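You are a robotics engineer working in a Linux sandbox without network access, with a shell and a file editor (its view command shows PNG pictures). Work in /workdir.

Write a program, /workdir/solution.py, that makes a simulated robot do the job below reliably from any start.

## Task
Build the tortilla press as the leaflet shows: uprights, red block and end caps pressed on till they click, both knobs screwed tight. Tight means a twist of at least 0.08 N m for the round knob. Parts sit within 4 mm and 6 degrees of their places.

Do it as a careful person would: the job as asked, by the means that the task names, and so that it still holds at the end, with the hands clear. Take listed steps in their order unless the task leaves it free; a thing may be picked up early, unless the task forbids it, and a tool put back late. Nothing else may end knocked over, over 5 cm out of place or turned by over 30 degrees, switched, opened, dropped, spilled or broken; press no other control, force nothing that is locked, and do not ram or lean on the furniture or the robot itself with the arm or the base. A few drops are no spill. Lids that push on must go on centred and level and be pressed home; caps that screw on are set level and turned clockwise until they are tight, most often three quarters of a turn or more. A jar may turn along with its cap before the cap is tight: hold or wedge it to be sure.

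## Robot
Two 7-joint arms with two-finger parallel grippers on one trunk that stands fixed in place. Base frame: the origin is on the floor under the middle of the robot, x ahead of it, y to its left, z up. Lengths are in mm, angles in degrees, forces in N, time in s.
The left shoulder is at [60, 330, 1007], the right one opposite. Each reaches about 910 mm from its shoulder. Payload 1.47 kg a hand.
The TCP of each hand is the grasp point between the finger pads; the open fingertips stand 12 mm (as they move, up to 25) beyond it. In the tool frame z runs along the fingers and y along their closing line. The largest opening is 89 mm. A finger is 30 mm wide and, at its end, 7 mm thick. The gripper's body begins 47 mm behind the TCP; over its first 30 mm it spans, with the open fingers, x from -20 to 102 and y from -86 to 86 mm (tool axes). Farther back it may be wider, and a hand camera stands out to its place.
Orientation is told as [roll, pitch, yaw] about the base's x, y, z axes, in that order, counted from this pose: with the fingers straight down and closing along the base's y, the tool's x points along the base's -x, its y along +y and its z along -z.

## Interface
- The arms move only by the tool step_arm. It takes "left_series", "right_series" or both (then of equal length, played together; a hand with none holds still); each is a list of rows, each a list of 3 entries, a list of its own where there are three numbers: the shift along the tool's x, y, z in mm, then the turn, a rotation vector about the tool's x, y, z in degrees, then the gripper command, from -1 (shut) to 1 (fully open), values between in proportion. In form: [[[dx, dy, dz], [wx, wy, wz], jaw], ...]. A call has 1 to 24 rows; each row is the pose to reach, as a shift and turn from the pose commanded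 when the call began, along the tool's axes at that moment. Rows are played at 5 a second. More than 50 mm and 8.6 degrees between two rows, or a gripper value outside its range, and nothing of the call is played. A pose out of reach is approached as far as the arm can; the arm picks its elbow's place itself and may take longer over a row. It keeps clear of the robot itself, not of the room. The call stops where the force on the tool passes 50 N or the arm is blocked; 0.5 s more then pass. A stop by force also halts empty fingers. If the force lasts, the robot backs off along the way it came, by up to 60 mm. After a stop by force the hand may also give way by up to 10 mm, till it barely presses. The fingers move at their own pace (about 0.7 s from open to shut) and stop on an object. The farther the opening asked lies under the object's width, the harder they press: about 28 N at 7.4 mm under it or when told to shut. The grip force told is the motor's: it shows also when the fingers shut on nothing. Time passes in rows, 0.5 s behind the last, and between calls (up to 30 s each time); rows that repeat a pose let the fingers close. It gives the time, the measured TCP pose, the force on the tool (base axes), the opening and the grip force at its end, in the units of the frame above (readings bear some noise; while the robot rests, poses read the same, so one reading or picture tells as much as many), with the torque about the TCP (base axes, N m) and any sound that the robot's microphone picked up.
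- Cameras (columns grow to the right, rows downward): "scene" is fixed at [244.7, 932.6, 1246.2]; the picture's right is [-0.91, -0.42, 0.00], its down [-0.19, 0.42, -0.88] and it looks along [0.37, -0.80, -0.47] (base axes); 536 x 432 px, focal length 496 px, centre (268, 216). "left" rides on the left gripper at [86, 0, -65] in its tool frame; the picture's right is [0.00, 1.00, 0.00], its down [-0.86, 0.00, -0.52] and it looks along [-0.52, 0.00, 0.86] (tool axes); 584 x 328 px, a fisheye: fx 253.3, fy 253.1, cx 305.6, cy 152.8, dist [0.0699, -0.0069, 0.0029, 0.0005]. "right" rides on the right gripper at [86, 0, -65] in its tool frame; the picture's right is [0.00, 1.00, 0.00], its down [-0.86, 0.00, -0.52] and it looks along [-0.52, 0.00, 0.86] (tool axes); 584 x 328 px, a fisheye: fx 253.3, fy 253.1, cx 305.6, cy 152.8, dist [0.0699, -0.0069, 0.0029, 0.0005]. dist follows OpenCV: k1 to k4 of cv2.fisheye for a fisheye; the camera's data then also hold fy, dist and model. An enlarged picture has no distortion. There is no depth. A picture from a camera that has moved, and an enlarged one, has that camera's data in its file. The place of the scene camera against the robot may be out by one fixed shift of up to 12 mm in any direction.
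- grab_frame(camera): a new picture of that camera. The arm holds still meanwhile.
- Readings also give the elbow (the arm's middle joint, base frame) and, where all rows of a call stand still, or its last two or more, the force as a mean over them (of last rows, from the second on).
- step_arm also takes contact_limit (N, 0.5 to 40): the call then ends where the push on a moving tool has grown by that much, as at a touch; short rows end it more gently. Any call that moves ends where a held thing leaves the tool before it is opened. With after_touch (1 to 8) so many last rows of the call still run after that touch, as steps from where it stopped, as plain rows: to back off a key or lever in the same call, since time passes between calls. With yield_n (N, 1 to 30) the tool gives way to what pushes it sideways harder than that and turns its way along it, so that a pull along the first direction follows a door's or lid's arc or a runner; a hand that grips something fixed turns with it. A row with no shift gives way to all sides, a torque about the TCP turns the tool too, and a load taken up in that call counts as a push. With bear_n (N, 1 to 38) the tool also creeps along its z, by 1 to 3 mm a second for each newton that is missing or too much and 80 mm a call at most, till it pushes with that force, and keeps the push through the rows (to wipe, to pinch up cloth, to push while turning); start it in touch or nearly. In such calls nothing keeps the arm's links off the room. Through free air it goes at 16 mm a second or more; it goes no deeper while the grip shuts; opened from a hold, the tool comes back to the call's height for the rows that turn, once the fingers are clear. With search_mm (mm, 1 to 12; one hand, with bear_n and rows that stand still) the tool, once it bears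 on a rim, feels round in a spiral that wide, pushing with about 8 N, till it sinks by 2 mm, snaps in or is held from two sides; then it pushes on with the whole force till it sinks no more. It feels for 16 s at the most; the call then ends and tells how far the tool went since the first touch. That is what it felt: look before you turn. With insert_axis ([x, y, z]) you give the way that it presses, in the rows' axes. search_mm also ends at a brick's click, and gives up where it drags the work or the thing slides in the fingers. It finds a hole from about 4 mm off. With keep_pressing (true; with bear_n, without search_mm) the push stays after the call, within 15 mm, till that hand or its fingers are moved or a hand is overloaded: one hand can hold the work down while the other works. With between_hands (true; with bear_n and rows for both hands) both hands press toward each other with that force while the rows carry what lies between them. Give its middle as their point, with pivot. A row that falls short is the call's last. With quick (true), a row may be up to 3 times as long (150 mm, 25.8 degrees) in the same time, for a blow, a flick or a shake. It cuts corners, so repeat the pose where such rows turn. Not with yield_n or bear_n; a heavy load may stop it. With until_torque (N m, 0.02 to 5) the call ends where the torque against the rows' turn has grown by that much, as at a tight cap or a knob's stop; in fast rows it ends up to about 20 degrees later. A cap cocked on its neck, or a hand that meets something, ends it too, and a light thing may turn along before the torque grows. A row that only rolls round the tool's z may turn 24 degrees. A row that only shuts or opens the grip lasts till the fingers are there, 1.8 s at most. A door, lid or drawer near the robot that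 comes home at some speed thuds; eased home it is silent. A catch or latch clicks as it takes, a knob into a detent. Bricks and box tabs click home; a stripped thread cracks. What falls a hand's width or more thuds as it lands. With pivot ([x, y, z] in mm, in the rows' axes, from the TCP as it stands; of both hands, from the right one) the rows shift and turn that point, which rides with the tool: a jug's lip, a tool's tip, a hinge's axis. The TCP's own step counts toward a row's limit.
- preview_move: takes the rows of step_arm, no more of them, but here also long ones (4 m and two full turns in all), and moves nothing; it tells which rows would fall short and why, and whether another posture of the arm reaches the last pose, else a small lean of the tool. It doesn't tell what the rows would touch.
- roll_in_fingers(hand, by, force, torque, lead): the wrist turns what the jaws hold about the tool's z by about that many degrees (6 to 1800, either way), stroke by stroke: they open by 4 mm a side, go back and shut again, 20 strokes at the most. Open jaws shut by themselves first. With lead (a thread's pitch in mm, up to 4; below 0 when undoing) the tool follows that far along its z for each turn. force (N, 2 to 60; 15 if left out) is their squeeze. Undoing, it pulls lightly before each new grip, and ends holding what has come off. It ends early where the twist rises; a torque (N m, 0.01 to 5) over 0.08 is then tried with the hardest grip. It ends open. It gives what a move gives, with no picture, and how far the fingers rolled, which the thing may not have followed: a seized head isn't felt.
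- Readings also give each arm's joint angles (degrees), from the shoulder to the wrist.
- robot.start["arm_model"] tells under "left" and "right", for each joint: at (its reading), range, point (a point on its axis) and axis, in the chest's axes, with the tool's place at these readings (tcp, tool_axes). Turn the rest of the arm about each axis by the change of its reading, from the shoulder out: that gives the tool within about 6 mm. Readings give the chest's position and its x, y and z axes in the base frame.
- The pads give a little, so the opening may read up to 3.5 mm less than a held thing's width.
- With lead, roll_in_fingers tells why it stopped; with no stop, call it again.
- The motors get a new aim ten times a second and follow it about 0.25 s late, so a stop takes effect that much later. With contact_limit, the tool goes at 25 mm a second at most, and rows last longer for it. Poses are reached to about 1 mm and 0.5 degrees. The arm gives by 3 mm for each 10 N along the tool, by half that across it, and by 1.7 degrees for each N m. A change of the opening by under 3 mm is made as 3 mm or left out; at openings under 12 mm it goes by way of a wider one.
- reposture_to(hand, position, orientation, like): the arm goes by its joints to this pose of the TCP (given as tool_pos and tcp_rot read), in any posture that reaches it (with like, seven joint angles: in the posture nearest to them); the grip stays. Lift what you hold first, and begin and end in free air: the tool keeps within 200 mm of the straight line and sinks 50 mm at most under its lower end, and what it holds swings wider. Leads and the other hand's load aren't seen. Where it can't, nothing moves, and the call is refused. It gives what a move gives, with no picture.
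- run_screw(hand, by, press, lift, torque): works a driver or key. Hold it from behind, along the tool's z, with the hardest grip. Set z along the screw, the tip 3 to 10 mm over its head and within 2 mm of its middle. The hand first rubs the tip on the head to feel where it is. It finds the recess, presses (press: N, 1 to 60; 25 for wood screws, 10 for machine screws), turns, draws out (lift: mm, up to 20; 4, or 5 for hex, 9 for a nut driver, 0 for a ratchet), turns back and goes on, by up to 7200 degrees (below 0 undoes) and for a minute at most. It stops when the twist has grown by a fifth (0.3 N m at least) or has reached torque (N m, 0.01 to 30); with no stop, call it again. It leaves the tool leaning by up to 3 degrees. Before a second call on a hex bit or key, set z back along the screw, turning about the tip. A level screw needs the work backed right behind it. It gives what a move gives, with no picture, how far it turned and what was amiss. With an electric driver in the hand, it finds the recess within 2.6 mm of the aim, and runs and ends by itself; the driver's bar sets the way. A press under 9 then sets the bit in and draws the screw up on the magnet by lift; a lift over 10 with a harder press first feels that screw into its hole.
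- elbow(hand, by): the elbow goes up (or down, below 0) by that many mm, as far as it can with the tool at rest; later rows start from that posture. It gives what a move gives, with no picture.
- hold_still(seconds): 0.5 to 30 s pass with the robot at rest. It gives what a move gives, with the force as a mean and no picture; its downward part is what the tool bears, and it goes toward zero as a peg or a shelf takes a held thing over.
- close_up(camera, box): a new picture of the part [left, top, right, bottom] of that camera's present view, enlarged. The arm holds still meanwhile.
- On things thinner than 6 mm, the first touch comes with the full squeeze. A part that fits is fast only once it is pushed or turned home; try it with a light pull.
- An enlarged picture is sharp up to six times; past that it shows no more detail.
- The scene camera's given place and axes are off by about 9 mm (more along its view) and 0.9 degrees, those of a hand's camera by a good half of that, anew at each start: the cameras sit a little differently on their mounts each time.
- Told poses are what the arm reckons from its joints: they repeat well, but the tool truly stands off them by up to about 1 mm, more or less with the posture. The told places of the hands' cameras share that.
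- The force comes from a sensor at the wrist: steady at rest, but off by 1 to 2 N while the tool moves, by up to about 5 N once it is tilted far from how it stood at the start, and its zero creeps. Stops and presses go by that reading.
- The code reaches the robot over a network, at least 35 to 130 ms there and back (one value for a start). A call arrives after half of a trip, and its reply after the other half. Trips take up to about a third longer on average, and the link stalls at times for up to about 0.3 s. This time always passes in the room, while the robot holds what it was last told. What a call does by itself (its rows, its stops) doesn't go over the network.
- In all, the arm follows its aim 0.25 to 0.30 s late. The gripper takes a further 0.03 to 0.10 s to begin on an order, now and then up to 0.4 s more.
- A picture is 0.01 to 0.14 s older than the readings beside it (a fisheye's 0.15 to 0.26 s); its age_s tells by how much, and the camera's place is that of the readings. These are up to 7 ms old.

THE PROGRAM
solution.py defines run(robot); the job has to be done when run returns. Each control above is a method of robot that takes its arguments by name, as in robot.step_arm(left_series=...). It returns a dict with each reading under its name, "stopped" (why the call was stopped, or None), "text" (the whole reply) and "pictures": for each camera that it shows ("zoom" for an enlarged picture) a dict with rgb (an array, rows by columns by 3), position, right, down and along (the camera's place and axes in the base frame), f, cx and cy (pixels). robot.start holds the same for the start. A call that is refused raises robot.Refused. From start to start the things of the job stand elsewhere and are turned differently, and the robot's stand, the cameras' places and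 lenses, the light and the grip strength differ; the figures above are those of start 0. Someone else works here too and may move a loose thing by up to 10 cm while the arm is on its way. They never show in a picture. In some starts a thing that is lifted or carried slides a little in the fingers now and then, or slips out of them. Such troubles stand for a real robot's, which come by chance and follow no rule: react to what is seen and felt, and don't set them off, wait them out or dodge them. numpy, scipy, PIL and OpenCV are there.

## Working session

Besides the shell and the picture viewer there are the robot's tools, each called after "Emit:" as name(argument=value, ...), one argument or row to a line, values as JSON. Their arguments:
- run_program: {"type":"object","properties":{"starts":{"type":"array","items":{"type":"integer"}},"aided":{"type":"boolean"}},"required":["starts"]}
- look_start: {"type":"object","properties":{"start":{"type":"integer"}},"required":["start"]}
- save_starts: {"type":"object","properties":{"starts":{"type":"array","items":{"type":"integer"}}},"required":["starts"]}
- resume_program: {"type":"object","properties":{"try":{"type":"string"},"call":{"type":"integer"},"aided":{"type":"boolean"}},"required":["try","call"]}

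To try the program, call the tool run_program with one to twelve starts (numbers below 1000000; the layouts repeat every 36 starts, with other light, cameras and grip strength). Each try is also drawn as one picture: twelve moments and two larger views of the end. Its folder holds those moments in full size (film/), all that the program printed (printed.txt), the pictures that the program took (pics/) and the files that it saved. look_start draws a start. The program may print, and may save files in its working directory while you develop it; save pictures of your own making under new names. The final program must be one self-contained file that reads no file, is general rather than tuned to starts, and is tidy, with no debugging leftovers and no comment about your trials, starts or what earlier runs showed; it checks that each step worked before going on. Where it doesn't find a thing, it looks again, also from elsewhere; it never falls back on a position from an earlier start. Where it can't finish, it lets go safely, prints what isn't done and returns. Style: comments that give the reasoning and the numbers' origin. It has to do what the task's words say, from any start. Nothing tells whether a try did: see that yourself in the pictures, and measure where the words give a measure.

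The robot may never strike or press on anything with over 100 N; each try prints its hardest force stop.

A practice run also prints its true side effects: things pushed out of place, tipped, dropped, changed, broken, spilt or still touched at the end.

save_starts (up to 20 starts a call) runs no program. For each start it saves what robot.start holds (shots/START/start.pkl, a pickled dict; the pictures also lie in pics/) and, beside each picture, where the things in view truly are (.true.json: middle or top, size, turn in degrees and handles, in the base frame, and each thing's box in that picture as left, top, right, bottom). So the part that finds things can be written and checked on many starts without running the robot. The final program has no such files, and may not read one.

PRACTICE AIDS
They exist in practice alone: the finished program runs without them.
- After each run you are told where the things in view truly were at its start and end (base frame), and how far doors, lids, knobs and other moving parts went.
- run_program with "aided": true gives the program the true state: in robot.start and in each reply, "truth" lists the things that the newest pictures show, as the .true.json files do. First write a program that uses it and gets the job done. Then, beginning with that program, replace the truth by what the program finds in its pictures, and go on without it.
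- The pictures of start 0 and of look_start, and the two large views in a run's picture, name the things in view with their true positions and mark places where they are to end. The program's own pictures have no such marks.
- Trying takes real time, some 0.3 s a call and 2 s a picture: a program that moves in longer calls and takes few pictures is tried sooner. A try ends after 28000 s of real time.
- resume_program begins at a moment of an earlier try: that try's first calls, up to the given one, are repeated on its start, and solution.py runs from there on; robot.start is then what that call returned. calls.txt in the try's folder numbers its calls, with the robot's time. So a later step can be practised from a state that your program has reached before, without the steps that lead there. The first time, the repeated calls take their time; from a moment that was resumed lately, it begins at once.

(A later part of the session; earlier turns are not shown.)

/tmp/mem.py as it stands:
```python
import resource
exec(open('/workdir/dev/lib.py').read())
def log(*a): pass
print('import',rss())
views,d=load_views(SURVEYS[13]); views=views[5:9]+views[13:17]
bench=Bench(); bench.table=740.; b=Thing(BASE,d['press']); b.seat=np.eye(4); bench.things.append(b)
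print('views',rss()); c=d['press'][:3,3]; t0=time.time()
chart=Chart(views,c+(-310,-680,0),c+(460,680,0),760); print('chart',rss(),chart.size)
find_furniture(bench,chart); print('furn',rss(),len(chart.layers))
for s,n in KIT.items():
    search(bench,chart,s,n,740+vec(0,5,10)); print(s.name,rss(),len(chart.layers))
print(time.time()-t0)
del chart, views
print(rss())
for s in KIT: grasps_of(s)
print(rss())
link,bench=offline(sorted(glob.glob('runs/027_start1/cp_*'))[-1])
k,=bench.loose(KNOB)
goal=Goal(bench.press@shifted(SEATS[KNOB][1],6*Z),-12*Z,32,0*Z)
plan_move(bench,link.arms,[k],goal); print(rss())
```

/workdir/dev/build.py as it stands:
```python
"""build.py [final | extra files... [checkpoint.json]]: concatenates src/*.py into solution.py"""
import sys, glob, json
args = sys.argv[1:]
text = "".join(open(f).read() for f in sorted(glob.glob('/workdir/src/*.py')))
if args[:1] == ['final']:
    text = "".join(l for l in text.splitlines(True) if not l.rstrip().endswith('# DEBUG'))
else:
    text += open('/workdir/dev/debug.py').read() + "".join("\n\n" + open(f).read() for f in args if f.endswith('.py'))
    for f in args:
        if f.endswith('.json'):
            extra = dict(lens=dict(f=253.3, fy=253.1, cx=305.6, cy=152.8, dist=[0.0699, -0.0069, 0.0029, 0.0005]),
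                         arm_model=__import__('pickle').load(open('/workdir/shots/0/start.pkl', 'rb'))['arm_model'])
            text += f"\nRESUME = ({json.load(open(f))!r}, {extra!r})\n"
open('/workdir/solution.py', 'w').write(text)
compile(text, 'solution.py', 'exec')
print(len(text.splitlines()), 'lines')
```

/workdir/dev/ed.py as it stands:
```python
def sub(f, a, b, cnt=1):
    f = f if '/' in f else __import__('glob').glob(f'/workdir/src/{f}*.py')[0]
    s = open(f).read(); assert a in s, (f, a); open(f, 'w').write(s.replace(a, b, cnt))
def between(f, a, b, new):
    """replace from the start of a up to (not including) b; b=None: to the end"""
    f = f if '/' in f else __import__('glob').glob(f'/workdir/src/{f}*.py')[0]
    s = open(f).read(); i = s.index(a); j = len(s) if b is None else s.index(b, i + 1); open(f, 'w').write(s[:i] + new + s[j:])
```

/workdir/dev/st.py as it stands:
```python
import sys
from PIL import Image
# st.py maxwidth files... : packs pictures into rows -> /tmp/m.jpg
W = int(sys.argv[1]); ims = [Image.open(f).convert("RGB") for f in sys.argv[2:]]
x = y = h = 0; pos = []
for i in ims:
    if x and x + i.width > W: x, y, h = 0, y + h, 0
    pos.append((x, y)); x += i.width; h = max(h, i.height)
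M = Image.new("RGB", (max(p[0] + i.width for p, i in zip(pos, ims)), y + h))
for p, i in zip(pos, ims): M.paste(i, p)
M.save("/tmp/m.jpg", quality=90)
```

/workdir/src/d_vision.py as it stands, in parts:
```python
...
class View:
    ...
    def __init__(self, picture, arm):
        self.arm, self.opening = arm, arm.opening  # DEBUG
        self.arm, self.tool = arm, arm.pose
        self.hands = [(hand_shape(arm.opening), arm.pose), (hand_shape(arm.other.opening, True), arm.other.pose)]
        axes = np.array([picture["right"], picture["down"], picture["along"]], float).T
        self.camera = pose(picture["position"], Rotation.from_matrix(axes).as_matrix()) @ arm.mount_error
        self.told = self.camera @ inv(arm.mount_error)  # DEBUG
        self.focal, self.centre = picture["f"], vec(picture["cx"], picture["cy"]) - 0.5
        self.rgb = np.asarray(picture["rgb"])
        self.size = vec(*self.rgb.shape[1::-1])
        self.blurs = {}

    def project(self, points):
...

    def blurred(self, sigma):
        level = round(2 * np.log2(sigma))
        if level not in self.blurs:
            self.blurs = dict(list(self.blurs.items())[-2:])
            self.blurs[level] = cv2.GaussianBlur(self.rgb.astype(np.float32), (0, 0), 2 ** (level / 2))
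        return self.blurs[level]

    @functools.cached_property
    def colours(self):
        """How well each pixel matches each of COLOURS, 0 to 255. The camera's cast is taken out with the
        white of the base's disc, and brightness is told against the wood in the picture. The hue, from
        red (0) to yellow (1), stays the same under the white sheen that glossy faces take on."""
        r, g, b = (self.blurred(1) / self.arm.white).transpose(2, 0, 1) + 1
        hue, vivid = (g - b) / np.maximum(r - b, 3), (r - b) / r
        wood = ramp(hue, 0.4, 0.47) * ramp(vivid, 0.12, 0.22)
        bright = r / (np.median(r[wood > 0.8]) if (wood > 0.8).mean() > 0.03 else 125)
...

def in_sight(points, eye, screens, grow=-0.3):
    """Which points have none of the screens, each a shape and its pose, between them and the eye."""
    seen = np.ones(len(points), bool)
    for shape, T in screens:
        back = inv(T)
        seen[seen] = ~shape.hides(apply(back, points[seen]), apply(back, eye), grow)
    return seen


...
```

```bash
cd /workdir; python3 - <<'E'
import sys; sys.path.insert(0,'dev')
from ed import *
between('d','''    def blurred(self, sigma):''','''    @functools.cached_property''','''    def blurred(self, sigma):
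        return blur(self, round(2 * np.log2(sigma)))

''')
sub('d','''        self.blurs = {}
''','')
sub('d','''def in_sight(''','''@functools.lru_cache(12)     # a fit takes three degrees of blur, from up to four pictures
def blur(view, level):
    return cv2.GaussianBlur(view.rgb.astype(np.float32), (0, 0), 2 ** (level / 2))


def in_sight(''')
E
grep -n "blurs" src/* dev/*.py; python3 /tmp/mem.py; sed -n 75,240p src/d_vision.py
```

```text
import (91, 91)
views (153, 153)
chart (326, 325) (np.int64(308), np.int64(544))
furn (326, 326) 13
plate (336, 336) 17
lever (339, 339) 18
long pin (339, 339) 18
short pin (339, 339) 18
post (354, 353) 22
cheek (361, 360) 24
block (368, 367) 26
knob (368, 367) 26
cap (368, 367) 26
67.64637351036072
(301, 367)
(302, 367)
(302, 367)
def sample(image, uv):
    uv = np.clip(uv, -1e4, 1e4).astype(np.float32)
    return cv2.remap(image, uv[..., 0], uv[..., 1], cv2.INTER_LINEAR, borderMode=cv2.BORDER_REPLICATE)


def contrast(slope):
    """The strength of a relative change of colour. Shadows change only the brightness, so hue counts more."""
    bright = slope.mean(-1, keepdims=True)
    return np.sqrt(bright[..., 0] ** 2 + 4 * ((slope - bright) ** 2).sum(-1))


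class Body:
    """A rigid group of (shape, place) that is to be fitted. Its pose T may be off by spread: three lengths
    and three angles, along and about the given axes. screens: what may stand before it.
    views: pictures of its own, in place of the common ones."""

    def __init__(self, members, T, spread, screens=(), axes=AXES, views=()):
        self.members, self.start, self.T, self.screens, self.views = members, T, T, list(screens), views
        both = block_diag(axes, axes)
        self.prior = both @ np.diag(1 / np.square(spread)) @ both.T
        self.score = 0.0    # the share of its visible edges that were found, 0 to 1

    def edges(self, eye):
        """What an eye sees of its edges, in its own frame: points, directions, weights, kinds and second normals."""
        placed, columns = [(shape, self.T @ place) for shape, place in self.members], []
        for k, (shape, place) in enumerate(self.members):
            points, along, weight, kind, inward = shape.edges(apply(inv(placed[k][1]), eye))
            seen = in_sight(apply(placed[k][1], points), eye, self.screens + placed[:k] + placed[k + 1:])
            R = place[:3, :3].T
            columns.append([c[seen] for c in (apply(place, points), along @ R, weight, kind, inward @ R)])
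        return [np.concatenate(c) for c in zip(*columns)]

    def spots(self, eye):
        """What an eye sees of its coloured spots, in its own frame: points, colours and weights."""
        placed, rows = [(shape, self.T @ place) for shape, place in self.members], []
        for k, (shape, place) in enumerate(self.members):
            spots = shape.seen_spots(apply(inv(placed[k][1]), eye))
            spots = spots[in_sight(apply(placed[k][1], spots[:, :3]), eye, placed[:k] + placed[k + 1:])]
            rows.append(np.c_[apply(place, spots[:, :3]), spots[:, 3:5]])
        return np.concatenate(rows)

    def doubt(self, eye, hand, origin, radius):
        """The covariance of its pose at the origin that a picture of the edges round there would leave.
        Faults of the shapes do not average out, so a picture is taken as 12 readings of 0.3 mm."""
        points, along, weight = self.edges(eye)[:3]
        points, along = apply(self.T, points), along @ self.T[:3, :3].T
        weight = weight * (np.linalg.norm(np.cross(points - origin, unit(eye - origin)), axis=1) < radius)
        weight *= in_sight(points, eye, [hand], 1.5)
        across = unit(np.cross(along, eye - points))
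        J = np.c_[across, np.radians(np.cross(points - origin, across))]
        return np.linalg.inv(J.T @ (J * weight[:, None]) * 12 / max(weight.sum(), 40) / 0.3 ** 2 + np.eye(6) / 100)


class Crossings:
    """What a picture shows across each visible edge sample of a body, within span mm."""

    def __init__(self, view, body, span):
        self.view, self.body, T = view, body, body.T
        columns = body.edges(view.camera[:3, 3])
        seen = view.shows(apply(T, columns[0]), 4)
        self.points, along, self.weight, kind, inward = (c[seen] for c in columns)
        if not len(self.points):
            return
        self.scale = view.focal / max(np.median(apply(inv(view.camera) @ T, self.points)[:, 2]), 60)
        step = max(1.0, span * self.scale / 9)
        count = min(9, np.ceil(span * self.scale) + 2)
        self.steps = step * np.arange(-count, count + 1)
        self.uv = view.project(apply(T, self.points))
        tangent = unit(view.project(apply(T, self.points + along)) - self.uv)
        self.normal = np.c_[-tangent[:, 1], tangent[:, 0]]
        image = view.blurred(max(0.8, 0.6 * step))
        across = np.r_[self.steps[0] - step, self.steps, self.steps[-1] + step]
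        line = self.uv[:, None] + across[None, :, None] * self.normal[:, None]
        colours = np.mean([sample(image, line + k * tangent[:, None]) for k in (-3, -1.5, 0, 1.5, 3)], 0)
        slope = (colours[:, 2:] - colours[:, :-2]) / (colours[:, 2:] + colours[:, :-2] + 40)
        strength = contrast(slope)
        # A shiny rod has bright streaks of its own, so only its change from grey to wood counts.
        strength[kind == METAL] = 1.5 * np.abs(slope[..., 0] - slope[..., 2])[kind == METAL]
        darker = np.sign(((view.project(apply(T, self.points + unit(inward))) - self.uv) * self.normal).sum(1))
        strength[(kind == HOLE)[:, None] & (slope.mean(-1) * darker[:, None] > 0)] *= 0.2
        before, after = np.roll(strength, 1, 1), np.roll(strength, -1, 1)
        is_peak = (strength >= before) & (strength > after)
        is_peak[:, [0, -1]] = False
        self.peaks = self.steps + step * np.clip(0.5 * (before - after) / np.minimum(before + after - 2 * strength, -1e-9), -1, 1)
        # Grain and noise give about 0.01, the faintest true edges 0.02, dark parts 0.1 and more.
        self.merit = is_peak * strength ** 2 / (strength ** 2 + 0.025 ** 2) * (0.6 + 0.4 * strength / strength.max(1, keepdims=True).clip(1e-6))

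    def match(self, spread):
        """For each sample, the way in mm to the best edge within about spread mm, and that edge's merit."""
        now = ((self.view.project(apply(self.body.T, self.points)) - self.uv) * self.normal).sum(1)
        ways = (self.peaks - now[:, None]) / self.scale
        merit = self.merit * np.exp(-0.5 * (ways / max(spread, 1 / self.scale)) ** 2)
        rows, best = np.arange(len(now)), merit.argmax(1)
        return ways[rows, best], merit[rows, best]

    def slopes(self):
        """How each sample moves across its edge with a nudge of the body, and with one of the camera."""
        camera, T = self.view.camera, self.body.T
        world = apply(T, self.points)
        q = apply(inv(camera), world)
        g = np.c_[self.normal, -(self.normal * q[:, :2]).sum(1) / q[:, 2]] * self.view.focal / self.scale / q[:, 2:]
        outer = g @ camera[:3, :3].T
        return np.c_[outer, np.radians(np.cross(world - T[:3, 3], outer))], -np.c_[g, np.radians(np.cross(q, g))]


def fit_all(bodies, views, spans, shaky=()):
    """Moves the bodies till their edges lie on those in the views, looking within ever smaller spans.
    shaky: pairs of some views and a spread by which their camera may be off its told pose, the same in all of them;
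    it is moved too. Returns those moves, in the cameras' axes."""
    priors = [body.prior for body in bodies] + [np.diag(1 / np.square(spread)) for _, spread in shaky]
    moves = [np.eye(4) for _ in shaky]
    for span in spans:
        sets = [Crossings(view, body, span) for body in bodies for view in body.views or views]
        sets = [c for c in sets if len(c.points) > 5]
        for share in (0.6, 0.45, 0.3, 0.3):
            H = block_diag(*priors)
            b = -H @ np.ravel([difference(body.T, body.start) for body in bodies] + [difference(T, np.eye(4)) for T in moves])
            for c in sets:
                way, merit = c.match(share * span)
                # Errors of neighbouring samples go together: a picture is worth about 40 readings of 0.25 mm.
                w = c.weight * merit / (1 + (way / (0.3 * span)) ** 2) * min(1, 40 / c.weight.sum()) / 0.25 ** 2
                by_body, by_camera = c.slopes()
                J = np.hstack([by_body * (c.body is body) for body in bodies] + [by_camera * (c.view in group) for group, _ in shaky])
                H, b = H + J.T @ (J * w[:, None]), b + J.T @ (w * way)
            steps = np.linalg.solve(H, b).reshape(-1, 6)
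            for body, step in zip(bodies, steps):
                body.T = nudged(body.T, step)
            for k, step in enumerate(steps[len(bodies):]):
                moves[k] = moves[k] @ nudged(np.eye(4), step)
                for view in shaky[k][0]:
                    view.camera = view.camera @ nudged(np.eye(4), step)
    for body in bodies:
        own = [c for c in sets if c.body is body]
        body.score = sum(c.weight @ c.match(0.5 * spans[-1])[1] for c in own) / max(sum(c.weight.sum() for c in own), 1)
    return moves


def each_shaky(views, mm=1.0):
    """An arm stands about 1 mm and 0.2 degrees off its told pose, differently in each posture."""
    return [([view], (mm, mm, mm, 0.2, 0.2, 0.2)) for view in views]


def fit(members, T, views, spread, spans=(6, 3, 1.5), screens=()):
    """Fits one body. Returns its score and its pose."""
    body = Body(members, T, spread, screens)
    fit_all([body], views, spans)
    return body.score, body.T


def best_of(results):
    return max(results, key=lambda result: result[0])


def alone(shape):
    return [(shape, np.eye(4))]
```

```bash
cd /workdir; python3 dev/build.py; python3 -m pyflakes solution.py 2>/dev/null | head; python3 - <<'E'
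import ast,sys,builtins
src=open('/workdir/solution.py').read()
import symtable
t=symtable.symtable(src,'s','exec'); top={s.get_name() for s in t.get_symbols() if s.is_assigned() or s.is_imported() or s.is_namespace()}
def walk(t):
    for s in t.get_symbols():
        if s.is_global() and s.is_referenced() and s.get_name() not in top and not hasattr(builtins,s.get_name()): print('undefined',s.get_name(),'in',t.get_name())
    for c in t.get_children(): walk(c)
walk(t)
E
df -h /workdir | tail -1; du -sh runs
```

```text
2636 lines
/dev/vda        252G  2.8G   79G   4% /
1.4G	runs
```

Emit:
run_program(
  starts=[0,4,8,10,11,13,15,21],
)

```text
start 0: the program ran to its end; ended at 1096 s after 577 calls; force stops 0; side effects: none; picture: runs/029_start0/film.png
truly, at the start (base frame, mm): press base middle [651.0, 66.0, 757.0], turned 76.0 degrees; press plate middle [660.0, 489.0, 769.0], turned 59.0 degrees; press lever middle [626.0, -433.0, 767.0], turned 66.0 degrees; long pin middle [649.0, -197.0, 760.0], turned -90.0 degrees; short pin middle [642.0, -251.0, 760.0], turned -90.0 degrees; short cheek middle [465.0, 414.0, 757.0], turned 128.0 degrees; short cheek middle [596.0, 330.0, 759.0], turned -174.0 degrees; tall post middle [861.0, -269.0, 749.0], turned -165.0 degrees; tall post middle [758.0, -142.0, 749.0], turned 84.0 degrees; pressure block middle [730.0, 298.0, 769.0], turned 0.0 degrees; red end cap middle [524.0, -197.0, 760.0], turned -90.0 degrees; red end cap middle [524.0, -251.0, 760.0], turned -90.0 degrees; round knob middle [510.0, 528.0, 756.0], turned -82.0 degrees; round knob middle [516.0, 311.0, 766.0], turned 75.0 degrees; press plate board middle [640.0, 385.0, 750.0], turned -90.0 degrees
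truly, at the end (base frame, mm): press base middle [570.0, 24.0, 757.0], turned -83.0 degrees; press plate middle [660.0, 489.0, 769.0], turned 59.0 degrees; press lever middle [626.0, -433.0, 767.0], turned 66.0 degrees; long pin middle [649.0, -197.0, 760.0], turned -90.0 degrees; short pin middle [642.0, -251.0, 760.0], turned -90.0 degrees; short cheek middle [589.0, 133.0, 786.0], turned 97.0 degrees; short cheek middle [525.0, 125.0, 786.0], turned 97.0 degrees; tall post middle [861.0, -269.0, 749.0], turned -165.0 degrees; tall post middle [608.0, -77.0, 808.0], turned 97.0 degrees; pressure block middle [730.0, 298.0, 769.0], turned 0.0 degrees; red end cap middle [524.0, -197.0, 760.0], turned -90.0 degrees; red end cap middle [524.0, -251.0, 760.0], turned -90.0 degrees; round knob middle [510.0, 528.0, 756.0], turned -82.0 degrees; round knob middle [516.0, 311.0, 766.0], turned 75.0 degrees; press lever board middle [640.0, -285.0, 750.0], turned -90.0 degrees; cork rest middle [730.0, 298.0, 758.0], turned -90.0 degrees
the second post: no hand can take the post
the second post: no hand can take the post
the second post: no hand can take the post
the second post: no hand can take the post
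the second post: no hand can take the post
the second post: no hand can take the post

start 4: the program ran to its end; ended at 2675 s after 1616 calls; force stops 0; side effects: none; picture: runs/029_start4/film.png
truly, at the start (base frame, mm): press base middle [572.0, 37.0, 757.0], turned 105.0 degrees; press plate middle [640.0, 480.0, 769.0], turned -6.0 degrees; press lever middle [500.0, -437.0, 763.0], turned -18.0 degrees; long pin middle [605.0, -196.0, 760.0], turned -93.0 degrees; short pin middle [595.0, -249.0, 760.0], turned -93.0 degrees; short cheek middle [430.0, 414.0, 759.0], turned -5.0 degrees; short cheek middle [493.0, 330.0, 759.0], turned 157.0 degrees; tall post middle [766.0, -267.0, 756.0], turned -2.0 degrees; tall post middle [769.0, -129.0, 755.0], turned -23.0 degrees; pressure block middle [417.0, 309.0, 756.0], turned -155.0 degrees; red end cap middle [480.0, -189.0, 760.0], turned -93.0 degrees; red end cap middle [477.0, -243.0, 760.0], turned -93.0 degrees; round knob middle [455.0, 502.0, 766.0], turned -40.0 degrees; round knob middle [827.0, 291.0, 753.0], turned -153.0 degrees; press lever board middle [591.0, -283.0, 750.0], turned -93.0 degrees; press plate board middle [590.0, 385.0, 750.0], turned -90.0 degrees
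truly, at the end (base frame, mm): press base middle [581.0, 48.0, 757.0], turned -10.0 degrees; press plate middle [640.0, 480.0, 769.0], turned -6.0 degrees; press lever middle [500.0, -437.0, 763.0], turned -18.0 degrees; long pin middle [605.0, -196.0, 760.0], turned -93.0 degrees; short pin middle [595.0, -249.0, 760.0], turned -93.0 degrees; short cheek middle [430.0, 414.0, 759.0], turned -5.0 degrees; short cheek middle [493.0, 330.0, 759.0], turned 157.0 degrees; tall post middle [766.0, -267.0, 756.0], turned -2.0 degrees; tall post middle [769.0, -129.0, 755.0], turned -23.0 degrees; pressure block middle [417.0, 309.0, 756.0], turned -155.0 degrees; red end cap middle [480.0, -189.0, 760.0], turned -93.0 degrees; red end cap middle [477.0, -243.0, 760.0], turned -93.0 degrees; round knob middle [455.0, 502.0, 766.0], turned -40.0 degrees; round knob middle [827.0, 291.0, 753.0], turned -153.0 degrees; press lever board middle [591.0, -283.0, 750.0], turned -93.0 degrees; press leaflet middle [910.0, 34.0, 873.0], turned -93.0 degrees
setting the base straight: the base is nowhere to be seen
setting the base straight: the base is nowhere to be seen
setting the base straight: the base is nowhere to be seen
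setting the base straight: the base is nowhere to be seen
setting the base straight: the base is nowhere to be seen
setting the base straight: the base is nowhere to be seen

start 8: the program ran to its end; ended at 2374 s after 1297 calls; force stops 0; side effects: none; picture: runs/029_start8/film.png
truly, at the start (base frame, mm): press base middle [649.0, -14.0, 757.0], turned 37.0 degrees; press plate middle [667.0, 430.0, 769.0], turned 69.0 degrees; press lever middle [671.0, -434.0, 768.0], turned 128.0 degrees; long pin middle [649.0, -247.0, 760.0], turned -90.0 degrees; short pin middle [642.0, -301.0, 760.0], turned -90.0 degrees; short cheek middle [531.0, 304.0, 759.0], turned 117.0 degrees; short cheek middle [462.0, 350.0, 757.0], turned -4.0 degrees; tall post middle [906.0, -259.0, 749.0], turned 68.0 degrees; tall post middle [804.0, -351.0, 759.0], turned 137.0 degrees; pressure block middle [721.0, 247.0, 769.0], turned -2.0 degrees; red end cap middle [524.0, -247.0, 760.0], turned -90.0 degrees; red end cap middle [524.0, -301.0, 760.0], turned -90.0 degrees; round knob middle [567.0, 247.0, 766.0], turned -138.0 degrees; round knob middle [499.0, 473.0, 756.0], turned -80.0 degrees; press plate board middle [634.0, 337.0, 750.0], turned -92.0 degrees; cork rest middle [721.0, 247.0, 758.0], turned -92.0 degrees
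truly, at the end (base frame, mm): press base middle [574.0, -20.0, 757.0], turned -87.0 degrees; press plate middle [573.0, 2.0, 793.0], turned -87.0 degrees; press lever middle [574.0, -14.0, 851.0], turned -87.0 degrees; long pin middle [566.0, 85.0, 800.0], turned -87.0 degrees; short pin middle [576.0, -125.0, 845.0], turned -87.0 degrees; short cheek middle [600.0, 87.0, 786.0], turned 93.0 degrees; short cheek middle [537.0, 84.0, 786.0], turned 93.0 degrees; tall post middle [554.0, -126.0, 808.0], turned 93.0 degrees; tall post middle [604.0, -123.0, 808.0], turned 93.0 degrees; pressure block middle [574.0, -5.0, 816.0], turned -87.0 degrees; red end cap middle [622.0, -123.0, 845.0], turned -87.0 degrees; red end cap middle [619.0, 87.0, 800.0], turned -87.0 degrees; round knob middle [524.0, -68.0, 806.0], turned 128.0 degrees; round knob middle [568.0, 96.0, 874.0], turned -74.0 degrees; press plate board middle [634.0, 337.0, 750.0], turned -92.0 degrees; press lever board middle [640.0, -335.0, 750.0], turned -90.0 degrees
The press is built.

start 10: the program ran to its end; ended at 734 s after 388 calls; force stops 0; side effects: none; picture: runs/029_start10/film.png
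truly, at the start (base frame, mm): press base middle [556.0, 14.0, 757.0], turned -50.0 degrees; press plate middle [602.0, 362.0, 769.0], turned 1.0 degrees; press lever middle [518.0, -454.0, 768.0], turned -120.0 degrees; long pin middle [549.0, -247.0, 760.0], turned -90.0 degrees; short pin middle [542.0, -301.0, 760.0], turned -90.0 degrees; short cheek middle [435.0, 457.0, 757.0], turned -109.0 degrees; short cheek middle [599.0, 474.0, 755.0], turned 73.0 degrees; tall post middle [579.0, -199.0, 755.0], turned 82.0 degrees; tall post middle [732.0, -330.0, 756.0], turned 138.0 degrees; pressure block middle [652.0, 246.0, 769.0], turned 1.0 degrees; red end cap middle [424.0, -247.0, 760.0], turned -90.0 degrees; red end cap middle [424.0, -301.0, 760.0], turned -90.0 degrees; round knob middle [408.0, 265.0, 766.0], turned 9.0 degrees; round knob middle [404.0, 379.0, 766.0], turned -47.0 degrees; press plate board middle [560.0, 332.0, 750.0], turned -89.0 degrees; cork rest middle [652.0, 246.0, 758.0], turned -89.0 degrees
truly, at the end (base frame, mm): press base middle [572.0, 13.0, 757.0], turned -83.0 degrees; press plate middle [602.0, 362.0, 769.0], turned 1.0 degrees; press lever middle [518.0, -454.0, 768.0], turned -120.0 degrees; long pin middle [549.0, -247.0, 760.0], turned -90.0 degrees; short pin middle [542.0, -301.0, 760.0], turned -90.0 degrees; short cheek middle [591.0, 121.0, 786.0], turned 97.0 degrees; short cheek middle [599.0, 474.0, 755.0], turned 73.0 degrees; tall post middle [579.0, -199.0, 755.0], turned 82.0 degrees; tall post middle [732.0, -330.0, 756.0], turned 138.0 degrees; pressure block middle [652.0, 246.0, 769.0], turned 1.0 degrees; red end cap middle [424.0, -247.0, 760.0], turned -90.0 degrees; red end cap middle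 [424.0, -301.0, 760.0], turned -90.0 degrees; round knob middle [408.0, 265.0, 766.0], turned 9.0 degrees; round knob middle [404.0, 379.0, 766.0], turned -47.0 degrees; cork rest middle [652.0, 246.0, 758.0], turned -89.0 degrees; press leaflet middle [854.0, -34.0, 873.0], turned -82.0 degrees
the second cheek: no hand can take the cheek
the second cheek: no hand can take the cheek
the second cheek: no hand can take the cheek
the second cheek: no hand can take the cheek
the second cheek: no hand can take the cheek
the second cheek: no hand can take the cheek

start 11: the program ran to its end; ended at 2573 s after 1348 calls; force stops 0; side effects: none; picture: runs/029_start11/film.png
truly, at the start (base frame, mm): press base middle [548.0, -128.0, 757.0], turned 91.0 degrees; press plate middle [624.0, 265.0, 769.0], turned -75.0 degrees; press lever middle [536.0, -541.0, 768.0], turned 173.0 degrees; long pin middle [549.0, -397.0, 760.0], turned -90.0 degrees; short pin middle [542.0, -451.0, 760.0], turned -90.0 degrees; short cheek middle [453.0, 326.0, 754.0], turned -77.0 degrees; short cheek middle [363.0, 112.0, 757.0], turned 121.0 degrees; tall post middle [744.0, -427.0, 755.0], turned -56.0 degrees; tall post middle [620.0, -333.0, 749.0], turned -100.0 degrees; pressure block middle [469.0, 194.0, 766.0], turned 19.0 degrees; red end cap middle [424.0, -397.0, 760.0], turned -90.0 degrees; red end cap middle [424.0, -451.0, 760.0], turned -90.0 degrees; round knob middle [384.0, 237.0, 766.0], turned 7.0 degrees; round knob middle [457.0, 127.0, 766.0], turned 132.0 degrees; press plate board middle [540.0, 185.0, 750.0], turned -90.0 degrees; cork rest middle [630.0, 98.0, 758.0], turned -90.0 degrees
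truly, at the end (base frame, mm): press base middle [533.0, -123.0, 757.0], turned -94.0 degrees; press plate middle [535.0, -99.0, 793.0], turned -94.0 degrees; press lever middle [534.0, -116.0, 851.0], turned -94.0 degrees; long pin middle [537.0, -17.0, 800.0], turned -94.0 degrees; short pin middle [523.0, -228.0, 845.0], turned -94.0 degrees; short cheek middle [507.0, -16.0, 786.0], turned 86.0 degrees; short cheek middle [571.0, -20.0, 786.0], turned 86.0 degrees; tall post middle [551.0, -229.0, 808.0], turned -94.0 degrees; tall post middle [501.0, -226.0, 808.0], turned 86.0 degrees; pressure block middle [534.0, -106.0, 816.0], turned 86.0 degrees; red end cap middle [590.0, -20.0, 800.0], turned -94.0 degrees; red end cap middle [569.0, -231.0, 845.0], turned -94.0 degrees; round knob middle [541.0, -7.0, 874.0], turned 62.0 degrees; round knob middle [478.0, -163.0, 806.0], turned 28.0 degrees; press lever board middle [540.0, -485.0, 750.0], turned -90.0 degrees; press plate board middle [540.0, 185.0, 750.0], turned -90.0 degrees
the plate: the press is not where it was
the plate: the plate does not sit in the fingers as it should
the plate: the press is not where it was
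The press is built.

start 13: the program ran to its end; ended at 2687 s after 1502 calls; force stops 0; side effects: none; picture: runs/029_start13/film.png
truly, at the start (base frame, mm): press base middle [523.0, -119.0, 757.0], turned -120.0 degrees; press plate middle [582.0, 265.0, 769.0], turned 0.0 degrees; press lever middle [530.0, -551.0, 768.0], turned -45.0 degrees; long pin middle [547.0, -349.0, 760.0], turned -91.0 degrees; short pin middle [540.0, -403.0, 760.0], turned -91.0 degrees; short cheek middle [455.0, 266.0, 759.0], turned -12.0 degrees; short cheek middle [497.0, 151.0, 759.0], turned -4.0 degrees; tall post middle [702.0, -361.0, 806.0], turned 100.0 degrees; tall post middle [762.0, -442.0, 749.0], turned -117.0 degrees; pressure block middle [630.0, 148.0, 769.0], turned 0.0 degrees; red end cap middle [422.0, -348.0, 760.0], turned -91.0 degrees; red end cap middle [422.0, -402.0, 760.0], turned -91.0 degrees; round knob middle [428.0, 408.0, 756.0], turned 142.0 degrees; round knob middle [570.0, 372.0, 756.0], turned -104.0 degrees; press plate board middle [540.0, 235.0, 750.0], turned -90.0 degrees; cork rest middle [630.0, 148.0, 758.0], turned -90.0 degrees
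truly, at the end (base frame, mm): press base middle [541.0, -79.0, 757.0], turned -98.0 degrees; press plate middle [543.0, -58.0, 793.0], turned -98.0 degrees; press lever middle [542.0, -73.0, 851.0], turned -98.0 degrees; long pin middle [552.0, 25.0, 800.0], turned -98.0 degrees; short pin middle [524.0, -184.0, 845.0], turned -98.0 degrees; short cheek middle [524.0, 29.0, 786.0], turned 82.0 degrees; short cheek middle [587.0, 21.0, 786.0], turned 82.0 degrees; tall post middle [551.0, -186.0, 808.0], turned -98.0 degrees; tall post middle [501.0, -179.0, 808.0], turned 82.0 degrees; pressure block middle [542.0, -66.0, 816.0], turned -98.0 degrees; red end cap middle [605.0, 17.0, 800.0], turned -98.0 degrees; red end cap middle [569.0, -190.0, 845.0], turned -98.0 degrees; round knob middle [557.0, 35.0, 874.0], turned -162.0 degrees; round knob middle [481.0, -117.0, 806.0], turned -36.0 degrees; press lever board middle [537.0, -437.0, 750.0], turned -91.0 degrees; press plate board middle [540.0, 235.0, 750.0], turned -90.0 degrees
the first post: the post did not click
the first post: the post did not click
The press is built.

start 15: the program ran to its end; ended at 1134 s after 647 calls; force stops 1, the hardest at 237 N; side effects: press plate is still touched; picture: runs/029_start15/film.png
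truly, at the start (base frame, mm): press base middle [668.0, 83.0, 757.0], turned 6.0 degrees; press plate middle [682.0, 415.0, 769.0], turned 0.0 degrees; press lever middle [710.0, -425.0, 767.0], turned 59.0 degrees; long pin middle [644.0, -195.0, 760.0], turned -89.0 degrees; short pin middle [637.0, -249.0, 760.0], turned -89.0 degrees; short cheek middle [480.0, 331.0, 759.0], turned -167.0 degrees; short cheek middle [467.0, 465.0, 757.0], turned -25.0 degrees; tall post middle [841.0, -270.0, 755.0], turned -76.0 degrees; tall post middle [670.0, -141.0, 755.0], turned 82.0 degrees; pressure block middle [650.0, 291.0, 766.0], turned -170.0 degrees; red end cap middle [519.0, -197.0, 760.0], turned -89.0 degrees; red end cap middle [519.0, -251.0, 760.0], turned -89.0 degrees; round knob middle [535.0, 503.0, 766.0], turned -12.0 degrees; round knob middle [854.0, 352.0, 756.0], turned -90.0 degrees; press plate board middle [640.0, 385.0, 750.0], turned -90.0 degrees; cork rest middle [730.0, 298.0, 758.0], turned -90.0 degrees
truly, at the end (base frame, mm): press base middle [557.0, 71.0, 757.0], turned -85.0 degrees; press plate middle [555.0, 97.0, 878.0], turned -85.0 degrees; press lever middle [710.0, -425.0, 767.0], turned 59.0 degrees; long pin middle [644.0, -195.0, 760.0], turned -89.0 degrees; short pin middle [637.0, -249.0, 760.0], turned -89.0 degrees; short cheek middle [579.0, 179.0, 786.0], turned 95.0 degrees; short cheek middle [516.0, 173.0, 786.0], turned 95.0 degrees; tall post middle [591.0, -31.0, 808.0], turned 95.0 degrees; tall post middle [541.0, -36.0, 808.0], turned 95.0 degrees; pressure block middle [650.0, 291.0, 766.0], turned -170.0 degrees; red end cap middle [519.0, -197.0, 760.0], turned -89.0 degrees; red end cap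 middle [519.0, -251.0, 760.0], turned -89.0 degrees; round knob middle [535.0, 503.0, 766.0], turned -12.0 degrees; round knob middle [854.0, 352.0, 756.0], turned -90.0 degrees; cork rest middle [730.0, 298.0, 758.0], turned -90.0 degrees; press plate board middle [640.0, 385.0, 750.0], turned -90.0 degrees
the plate: the press is not where it was
the plate: the plate does not sit in the fingers as it should
the plate: the press is not where it was
the plate: the left hand was stopped on its way: stopped in row 5 (left hand): the force on the tool passed its limit at 237 N (the readings are from after the stop) (hand on the other arm); the commanded pose is now the measured one
the plate: the plate does not sit in the fingers as it should
the plate: the press is not where it was

start 21: the program ran to its end; ended at 2513 s after 1422 calls; force stops 0; side effects: none; picture: runs/029_start21/film.png
truly, at the start (base frame, mm): press base middle [461.0, -6.0, 757.0], turned 159.0 degrees; press plate middle [504.0, 313.0, 769.0], turned -178.0 degrees; press lever middle [558.0, -534.0, 764.0], turned -7.0 degrees; long pin middle [494.0, -302.0, 760.0], turned -87.0 degrees; short pin middle [490.0, -356.0, 760.0], turned -87.0 degrees; short cheek middle [358.0, 234.0, 759.0], turned 63.0 degrees; short cheek middle [641.0, 284.0, 759.0], turned -21.0 degrees; tall post middle [663.0, -347.0, 756.0], turned -178.0 degrees; tall post middle [699.0, -295.0, 796.0], turned 103.0 degrees; pressure block middle [687.0, 225.0, 754.0], turned -85.0 degrees; red end cap middle [369.0, -309.0, 760.0], turned -87.0 degrees; red end cap middle [372.0, -363.0, 760.0], turned -87.0 degrees; round knob middle [340.0, 191.0, 766.0], turned 66.0 degrees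; round knob middle [422.0, 429.0, 756.0], turned 115.0 degrees; press plate board middle [490.0, 285.0, 750.0], turned -90.0 degrees; cork rest middle [580.0, 198.0, 758.0], turned -90.0 degrees
truly, at the end (base frame, mm): press base middle [517.0, -24.0, 757.0], turned -94.0 degrees; press plate middle [519.0, 0.0, 793.0], turned -95.0 degrees; press lever middle [518.0, -17.0, 851.0], turned -94.0 degrees; long pin middle [522.0, 82.0, 800.0], turned -94.0 degrees; short pin middle [507.0, -128.0, 845.0], turned -94.0 degrees; short cheek middle [493.0, 83.0, 786.0], turned 86.0 degrees; short cheek middle [557.0, 79.0, 786.0], turned 86.0 degrees; tall post middle [485.0, -127.0, 808.0], turned 86.0 degrees; tall post middle [535.0, -130.0, 808.0], turned -94.0 degrees; pressure block middle [518.0, -8.0, 816.0], turned -96.0 degrees; red end cap middle [553.0, -132.0, 845.0], turned -94.0 degrees; red end cap middle [575.0, 78.0, 800.0], turned -94.0 degrees; round knob middle [526.0, 92.0, 874.0], turned 65.0 degrees; round knob middle [460.0, -63.0, 806.0], turned -165.0 degrees; press lever board middle [489.0, -390.0, 750.0], turned -87.0 degrees; press plate board middle [490.0, 285.0, 750.0], turned -90.0 degrees
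the first post: the post did not click
The press is built.
```

```bash
cd /workdir
for s in 0 4 8 10 11 13 15 21; do grep checkpoint runs/029_start$s/log.txt | tail -1; done; dev/lg 029 15 2000 200 | sed -n '/checkpoint.*taken plate/,$p' | head -90
```

```text
== checkpoint 557 the first post t = 933.60 MB 366 cpu 281 04:27
== checkpoint 1440 finding the kit t = 2440.60 MB 373 cpu 840 04:59
== checkpoint 1295 the levers knob t = 2369.10 MB 365 cpu 361 05:06
== checkpoint 368 the first cheek t = 634.70 MB 371 cpu 202 04:18
== checkpoint 1346 the levers knob t = 2567.90 MB 365 cpu 380 05:15
== checkpoint 1497 the levers knob t = 2682.40 MB 367 cpu 339 05:15
== checkpoint 634 taken plate t = 1112.30 MB 361 cpu 269 04:32
== checkpoint 1418 the levers knob t = 2507.50 MB 369 cpu 347 05:11
== checkpoint 555 taken plate t = 969.80 MB 361 cpu 244 04:27
 watch 0.60 [470.9 26.5 936.5][-180 30 -120] [1.2 0.3 0.5 0.2 0.5 0.3]
 slid 0.67 0.67 [-0.9 4.3 1.9 -1.6 -1.1 -1.7]
 compare [1.9 -0.2 -1.2 0 0.3 -0.2] 0.66 host [1 0.3 0.2 0 0 -0.3] 0.29 cam ([-1.4 0.2 -1.1 0.1 0.1 -0.1])
TROUBLE the plate the press is not where it was
unwind right [28.8 1.7 11.4 131.2 27.5 20.8 136.3] False
 press [-9.2 1.6 -0.6 0 -0.1 0] 0.82 2
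== checkpoint 572 taken plate t = 998.90 MB 361 cpu 251 04:28
 watch 0.86 [414.4 43.4 1030][-180 30 -135] [1.1 0.3 0.5 0.2 0.5 0.3]
 slid 0.28 0.29 [-0.1 1.2 -7.6 -12.6 -1.1 -1]
 compare [0 -0.5 -1.2 0.2 -0.6 0.4] 0.18 host [-0.1 0.8 -0.1 0 0.1 -0.1] 0.75 cam ([0.6 0.3 -0.5 -0.1 0.1 -0.1])
TROUBLE the plate the plate does not sit in the fingers as it should
unwind right [-29.6 -36 66.3 127.7 51.3 45.9 146.1] False
 press [-0.1 0.2 -0.2 0 0 0] 0.83 1
== checkpoint 592 taken plate t = 1036.10 MB 361 cpu 256 04:30
 watch 0.87 [595.9 -5.1 1029.8][180 30 -75] [1.1 0.3 0.5 0.2 0.5 0.3]
 slid 0.40 0.66 [0.2 -4.6 -6.1 20.9 1.8 -1.3]
 compare [-13.6 0 7 -0.1 -29 0.9] 0.50 host [0 0 0 0 0 0] 0.00 cam ([0 0 0.9 0 -0.1 0.1])
TROUBLE the plate the press is not where it was
TROUBLE the plate the left hand was stopped on its way: stopped in row 5 (left hand): the force on the tool passed its limit at 237 N (the readings are from after the stop) (hand on the other arm); th
unwind right [17.2 27 4.7 74.8 28.5 77.6 90.5] False
 press [0.2 -0.1 0.2 0 0.1 0.1] 0.81 1
== checkpoint 614 taken plate t = 1074.90 MB 361 cpu 263 04:31
 watch 1.16 [414.6 43.4 1030.1][-180 30 -135] [1.1 0.3 0.5 0.2 0.5 0.3]
 slid 0.27 0.30 [0.9 -8.4 -6.4 -11.4 -1.2 0.6]
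 compare [0.9 0.4 -1 -0.4 0 0.5] 0.17 host [-0.6 0.6 -0.7 0 0.1 -0.1] 0.80 cam ([0.7 0 -1.2 0 0.1 -0.1])
TROUBLE the plate the plate does not sit in the fingers as it should
unwind right [-24.1 -30.2 63.6 128.6 43.8 41.2 150.5] False
 press [-0.1 0 -0.1 0 0 -0.1] 0.82 1
== checkpoint 634 taken plate t = 1112.30 MB 361 cpu 269 04:32
 watch 1.16 [596.2 -5.3 1029.9][180 30 -75] [1.1 0.3 0.5 0.2 0.5 0.3]
 slid 0.41 0.92 [-0.3 -3.2 -5.9 31.7 3.1 0]
 compare [-14.8 -0.1 5.8 0.2 -32.1 -0.1] 0.87 host [0 0 0 0 0 0] 0.00 cam ([-0.3 0.8 -0.7 0 -0.1 -0.1])
TROUBLE the plate the press is not where it was
enough troubles
```

```bash
cd /workdir; ls runs/029_start15/ov_5[5-9]* runs/029_start15/ov_6*; python3 dev/st.py 1100 $(ls runs/029_start15/ov_*compare_plate* | head -3); sed -n '590,606p' runs/029_start15/calls_log.txt | cut -c1-330
```

```text
runs/029_start15/ov_551_pick_plate.jpg
runs/029_start15/ov_562_compare_plate.jpg
runs/029_start15/ov_572_measure.jpg
runs/029_start15/ov_582_compare_plate.jpg
runs/029_start15/ov_592_measure.jpg
runs/029_start15/ov_602_compare_plate.jpg
runs/029_start15/ov_614_measure.jpg
runs/029_start15/ov_624_compare_plate.jpg
runs/029_start15/ov_634_measure.jpg
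runs/029_start15/ov_644_compare_plate.jpg
#590 t=1035.0 step_arm {'right_series': 1} r p=[497.6, 71.8, 961.6] r=[0.3, -0.3, -0.1] F=[-1.2, -0.7, -0.1] M=[0.12, -0.15, -0.01] o=88.8 g=0.0 q=[40, 24, 3, 86, -1, 70, -136]
#591 t=1036.1 hold_still {'seconds': 0.5}
#592 t=1036.1 close_up {'camera': 'right', 'box': [169, 140, 441, 156]}
#593 t=1036.1 preview_move {'right_series': 18} || every row is in reach
#594 t=1040.9 step_arm {'right_series': 18} r p=[360.4, -470.7, 1033.5] r=[0.0, 0.0, -99.8] F=[-1.2, -1.2, 0.4] M=[0.19, -0.17, 0.0] o=88.8 g=0.0 q=[5, -32, -24, 133, -13, 78, -93]
#595 t=1040.9 preview_move {'left_series': 19} || every row is in reach
#596 t=1045.1 step_arm {'left_series': 16} l p=[555.4, 82.2, 905.1] r=[0.4, 0.0, 95.1] F=[1.0, 0.4, -3.9] M=[-0.1, 0.14, 0.0] o=44.0 g=27.9 q=[26, 20, 1, 102, 0, 59, -58]
#597 t=1045.1 preview_move {'right_series': 24} || every row is in reach
#598 t=1055.1 step_arm {'right_series': 22} r p=[587.4, -26.9, 1061.9] r=[-3.6, -28.2, 112.5] F=[-1.1, -0.9, 0.4] M=[0.11, -0.13, -0.1] o=88.8 g=0.0 q=[16, 23, 5, 76, 27, 79, 84]
#599 t=1057.2 step_arm {'right_series': 2} r p=[595.7, -4.5, 1028.8] r=[0.1, -30.0, 105.0] F=[-0.5, -1.3, 0.1] M=[0.17, -0.05, -0.06] o=88.8 g=0.1 q=[18, 26, 5, 77, 29, 75, 89]
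#600 t=1058.3 hold_still {'seconds': 0.5}
#601 t=1058.3 close_up {'camera': 'right', 'box': [218, 134, 394, 150]}
#602 t=1058.3 close_up {'camera': 'left', 'box': [125, 256, 469, 272]}
#603 t=1058.3 preview_move {'left_series': 21} || every row is in reach
#604 t=1060.8 step_arm {'left_series': 21} l p=[547.0, 86.4, 1008.8] r=[3.0, -3.4, 96.3] F=[1.7, 2.4, -5.5] M=[0.26, 0.21, 0.32] o=44.0 g=27.9 q=[26, 17, 2, 87, -2, 80, -56] || stops so far: 1, the hardest at 237 N | stopped in row 5 (left hand): the force on the tool passed its limit at 237 N (the readings are from after the st
#605 t=1060.8 preview_move {'left_series': 18} || every row is in reach
#606 t=1065.4 step_arm {'left_series': 18} l p=[359.0, 471.4, 1034.6] r=[-0.3, -0.6, 150.3] F=[0.8, 0.0, -3.8] M=[-0.03, 0.09, 0.01] o=44.0 g=27.4 q=[3, -32, -22, 133, -12, 78, -43] || stops so far: 1, the hardest at 237 N
```

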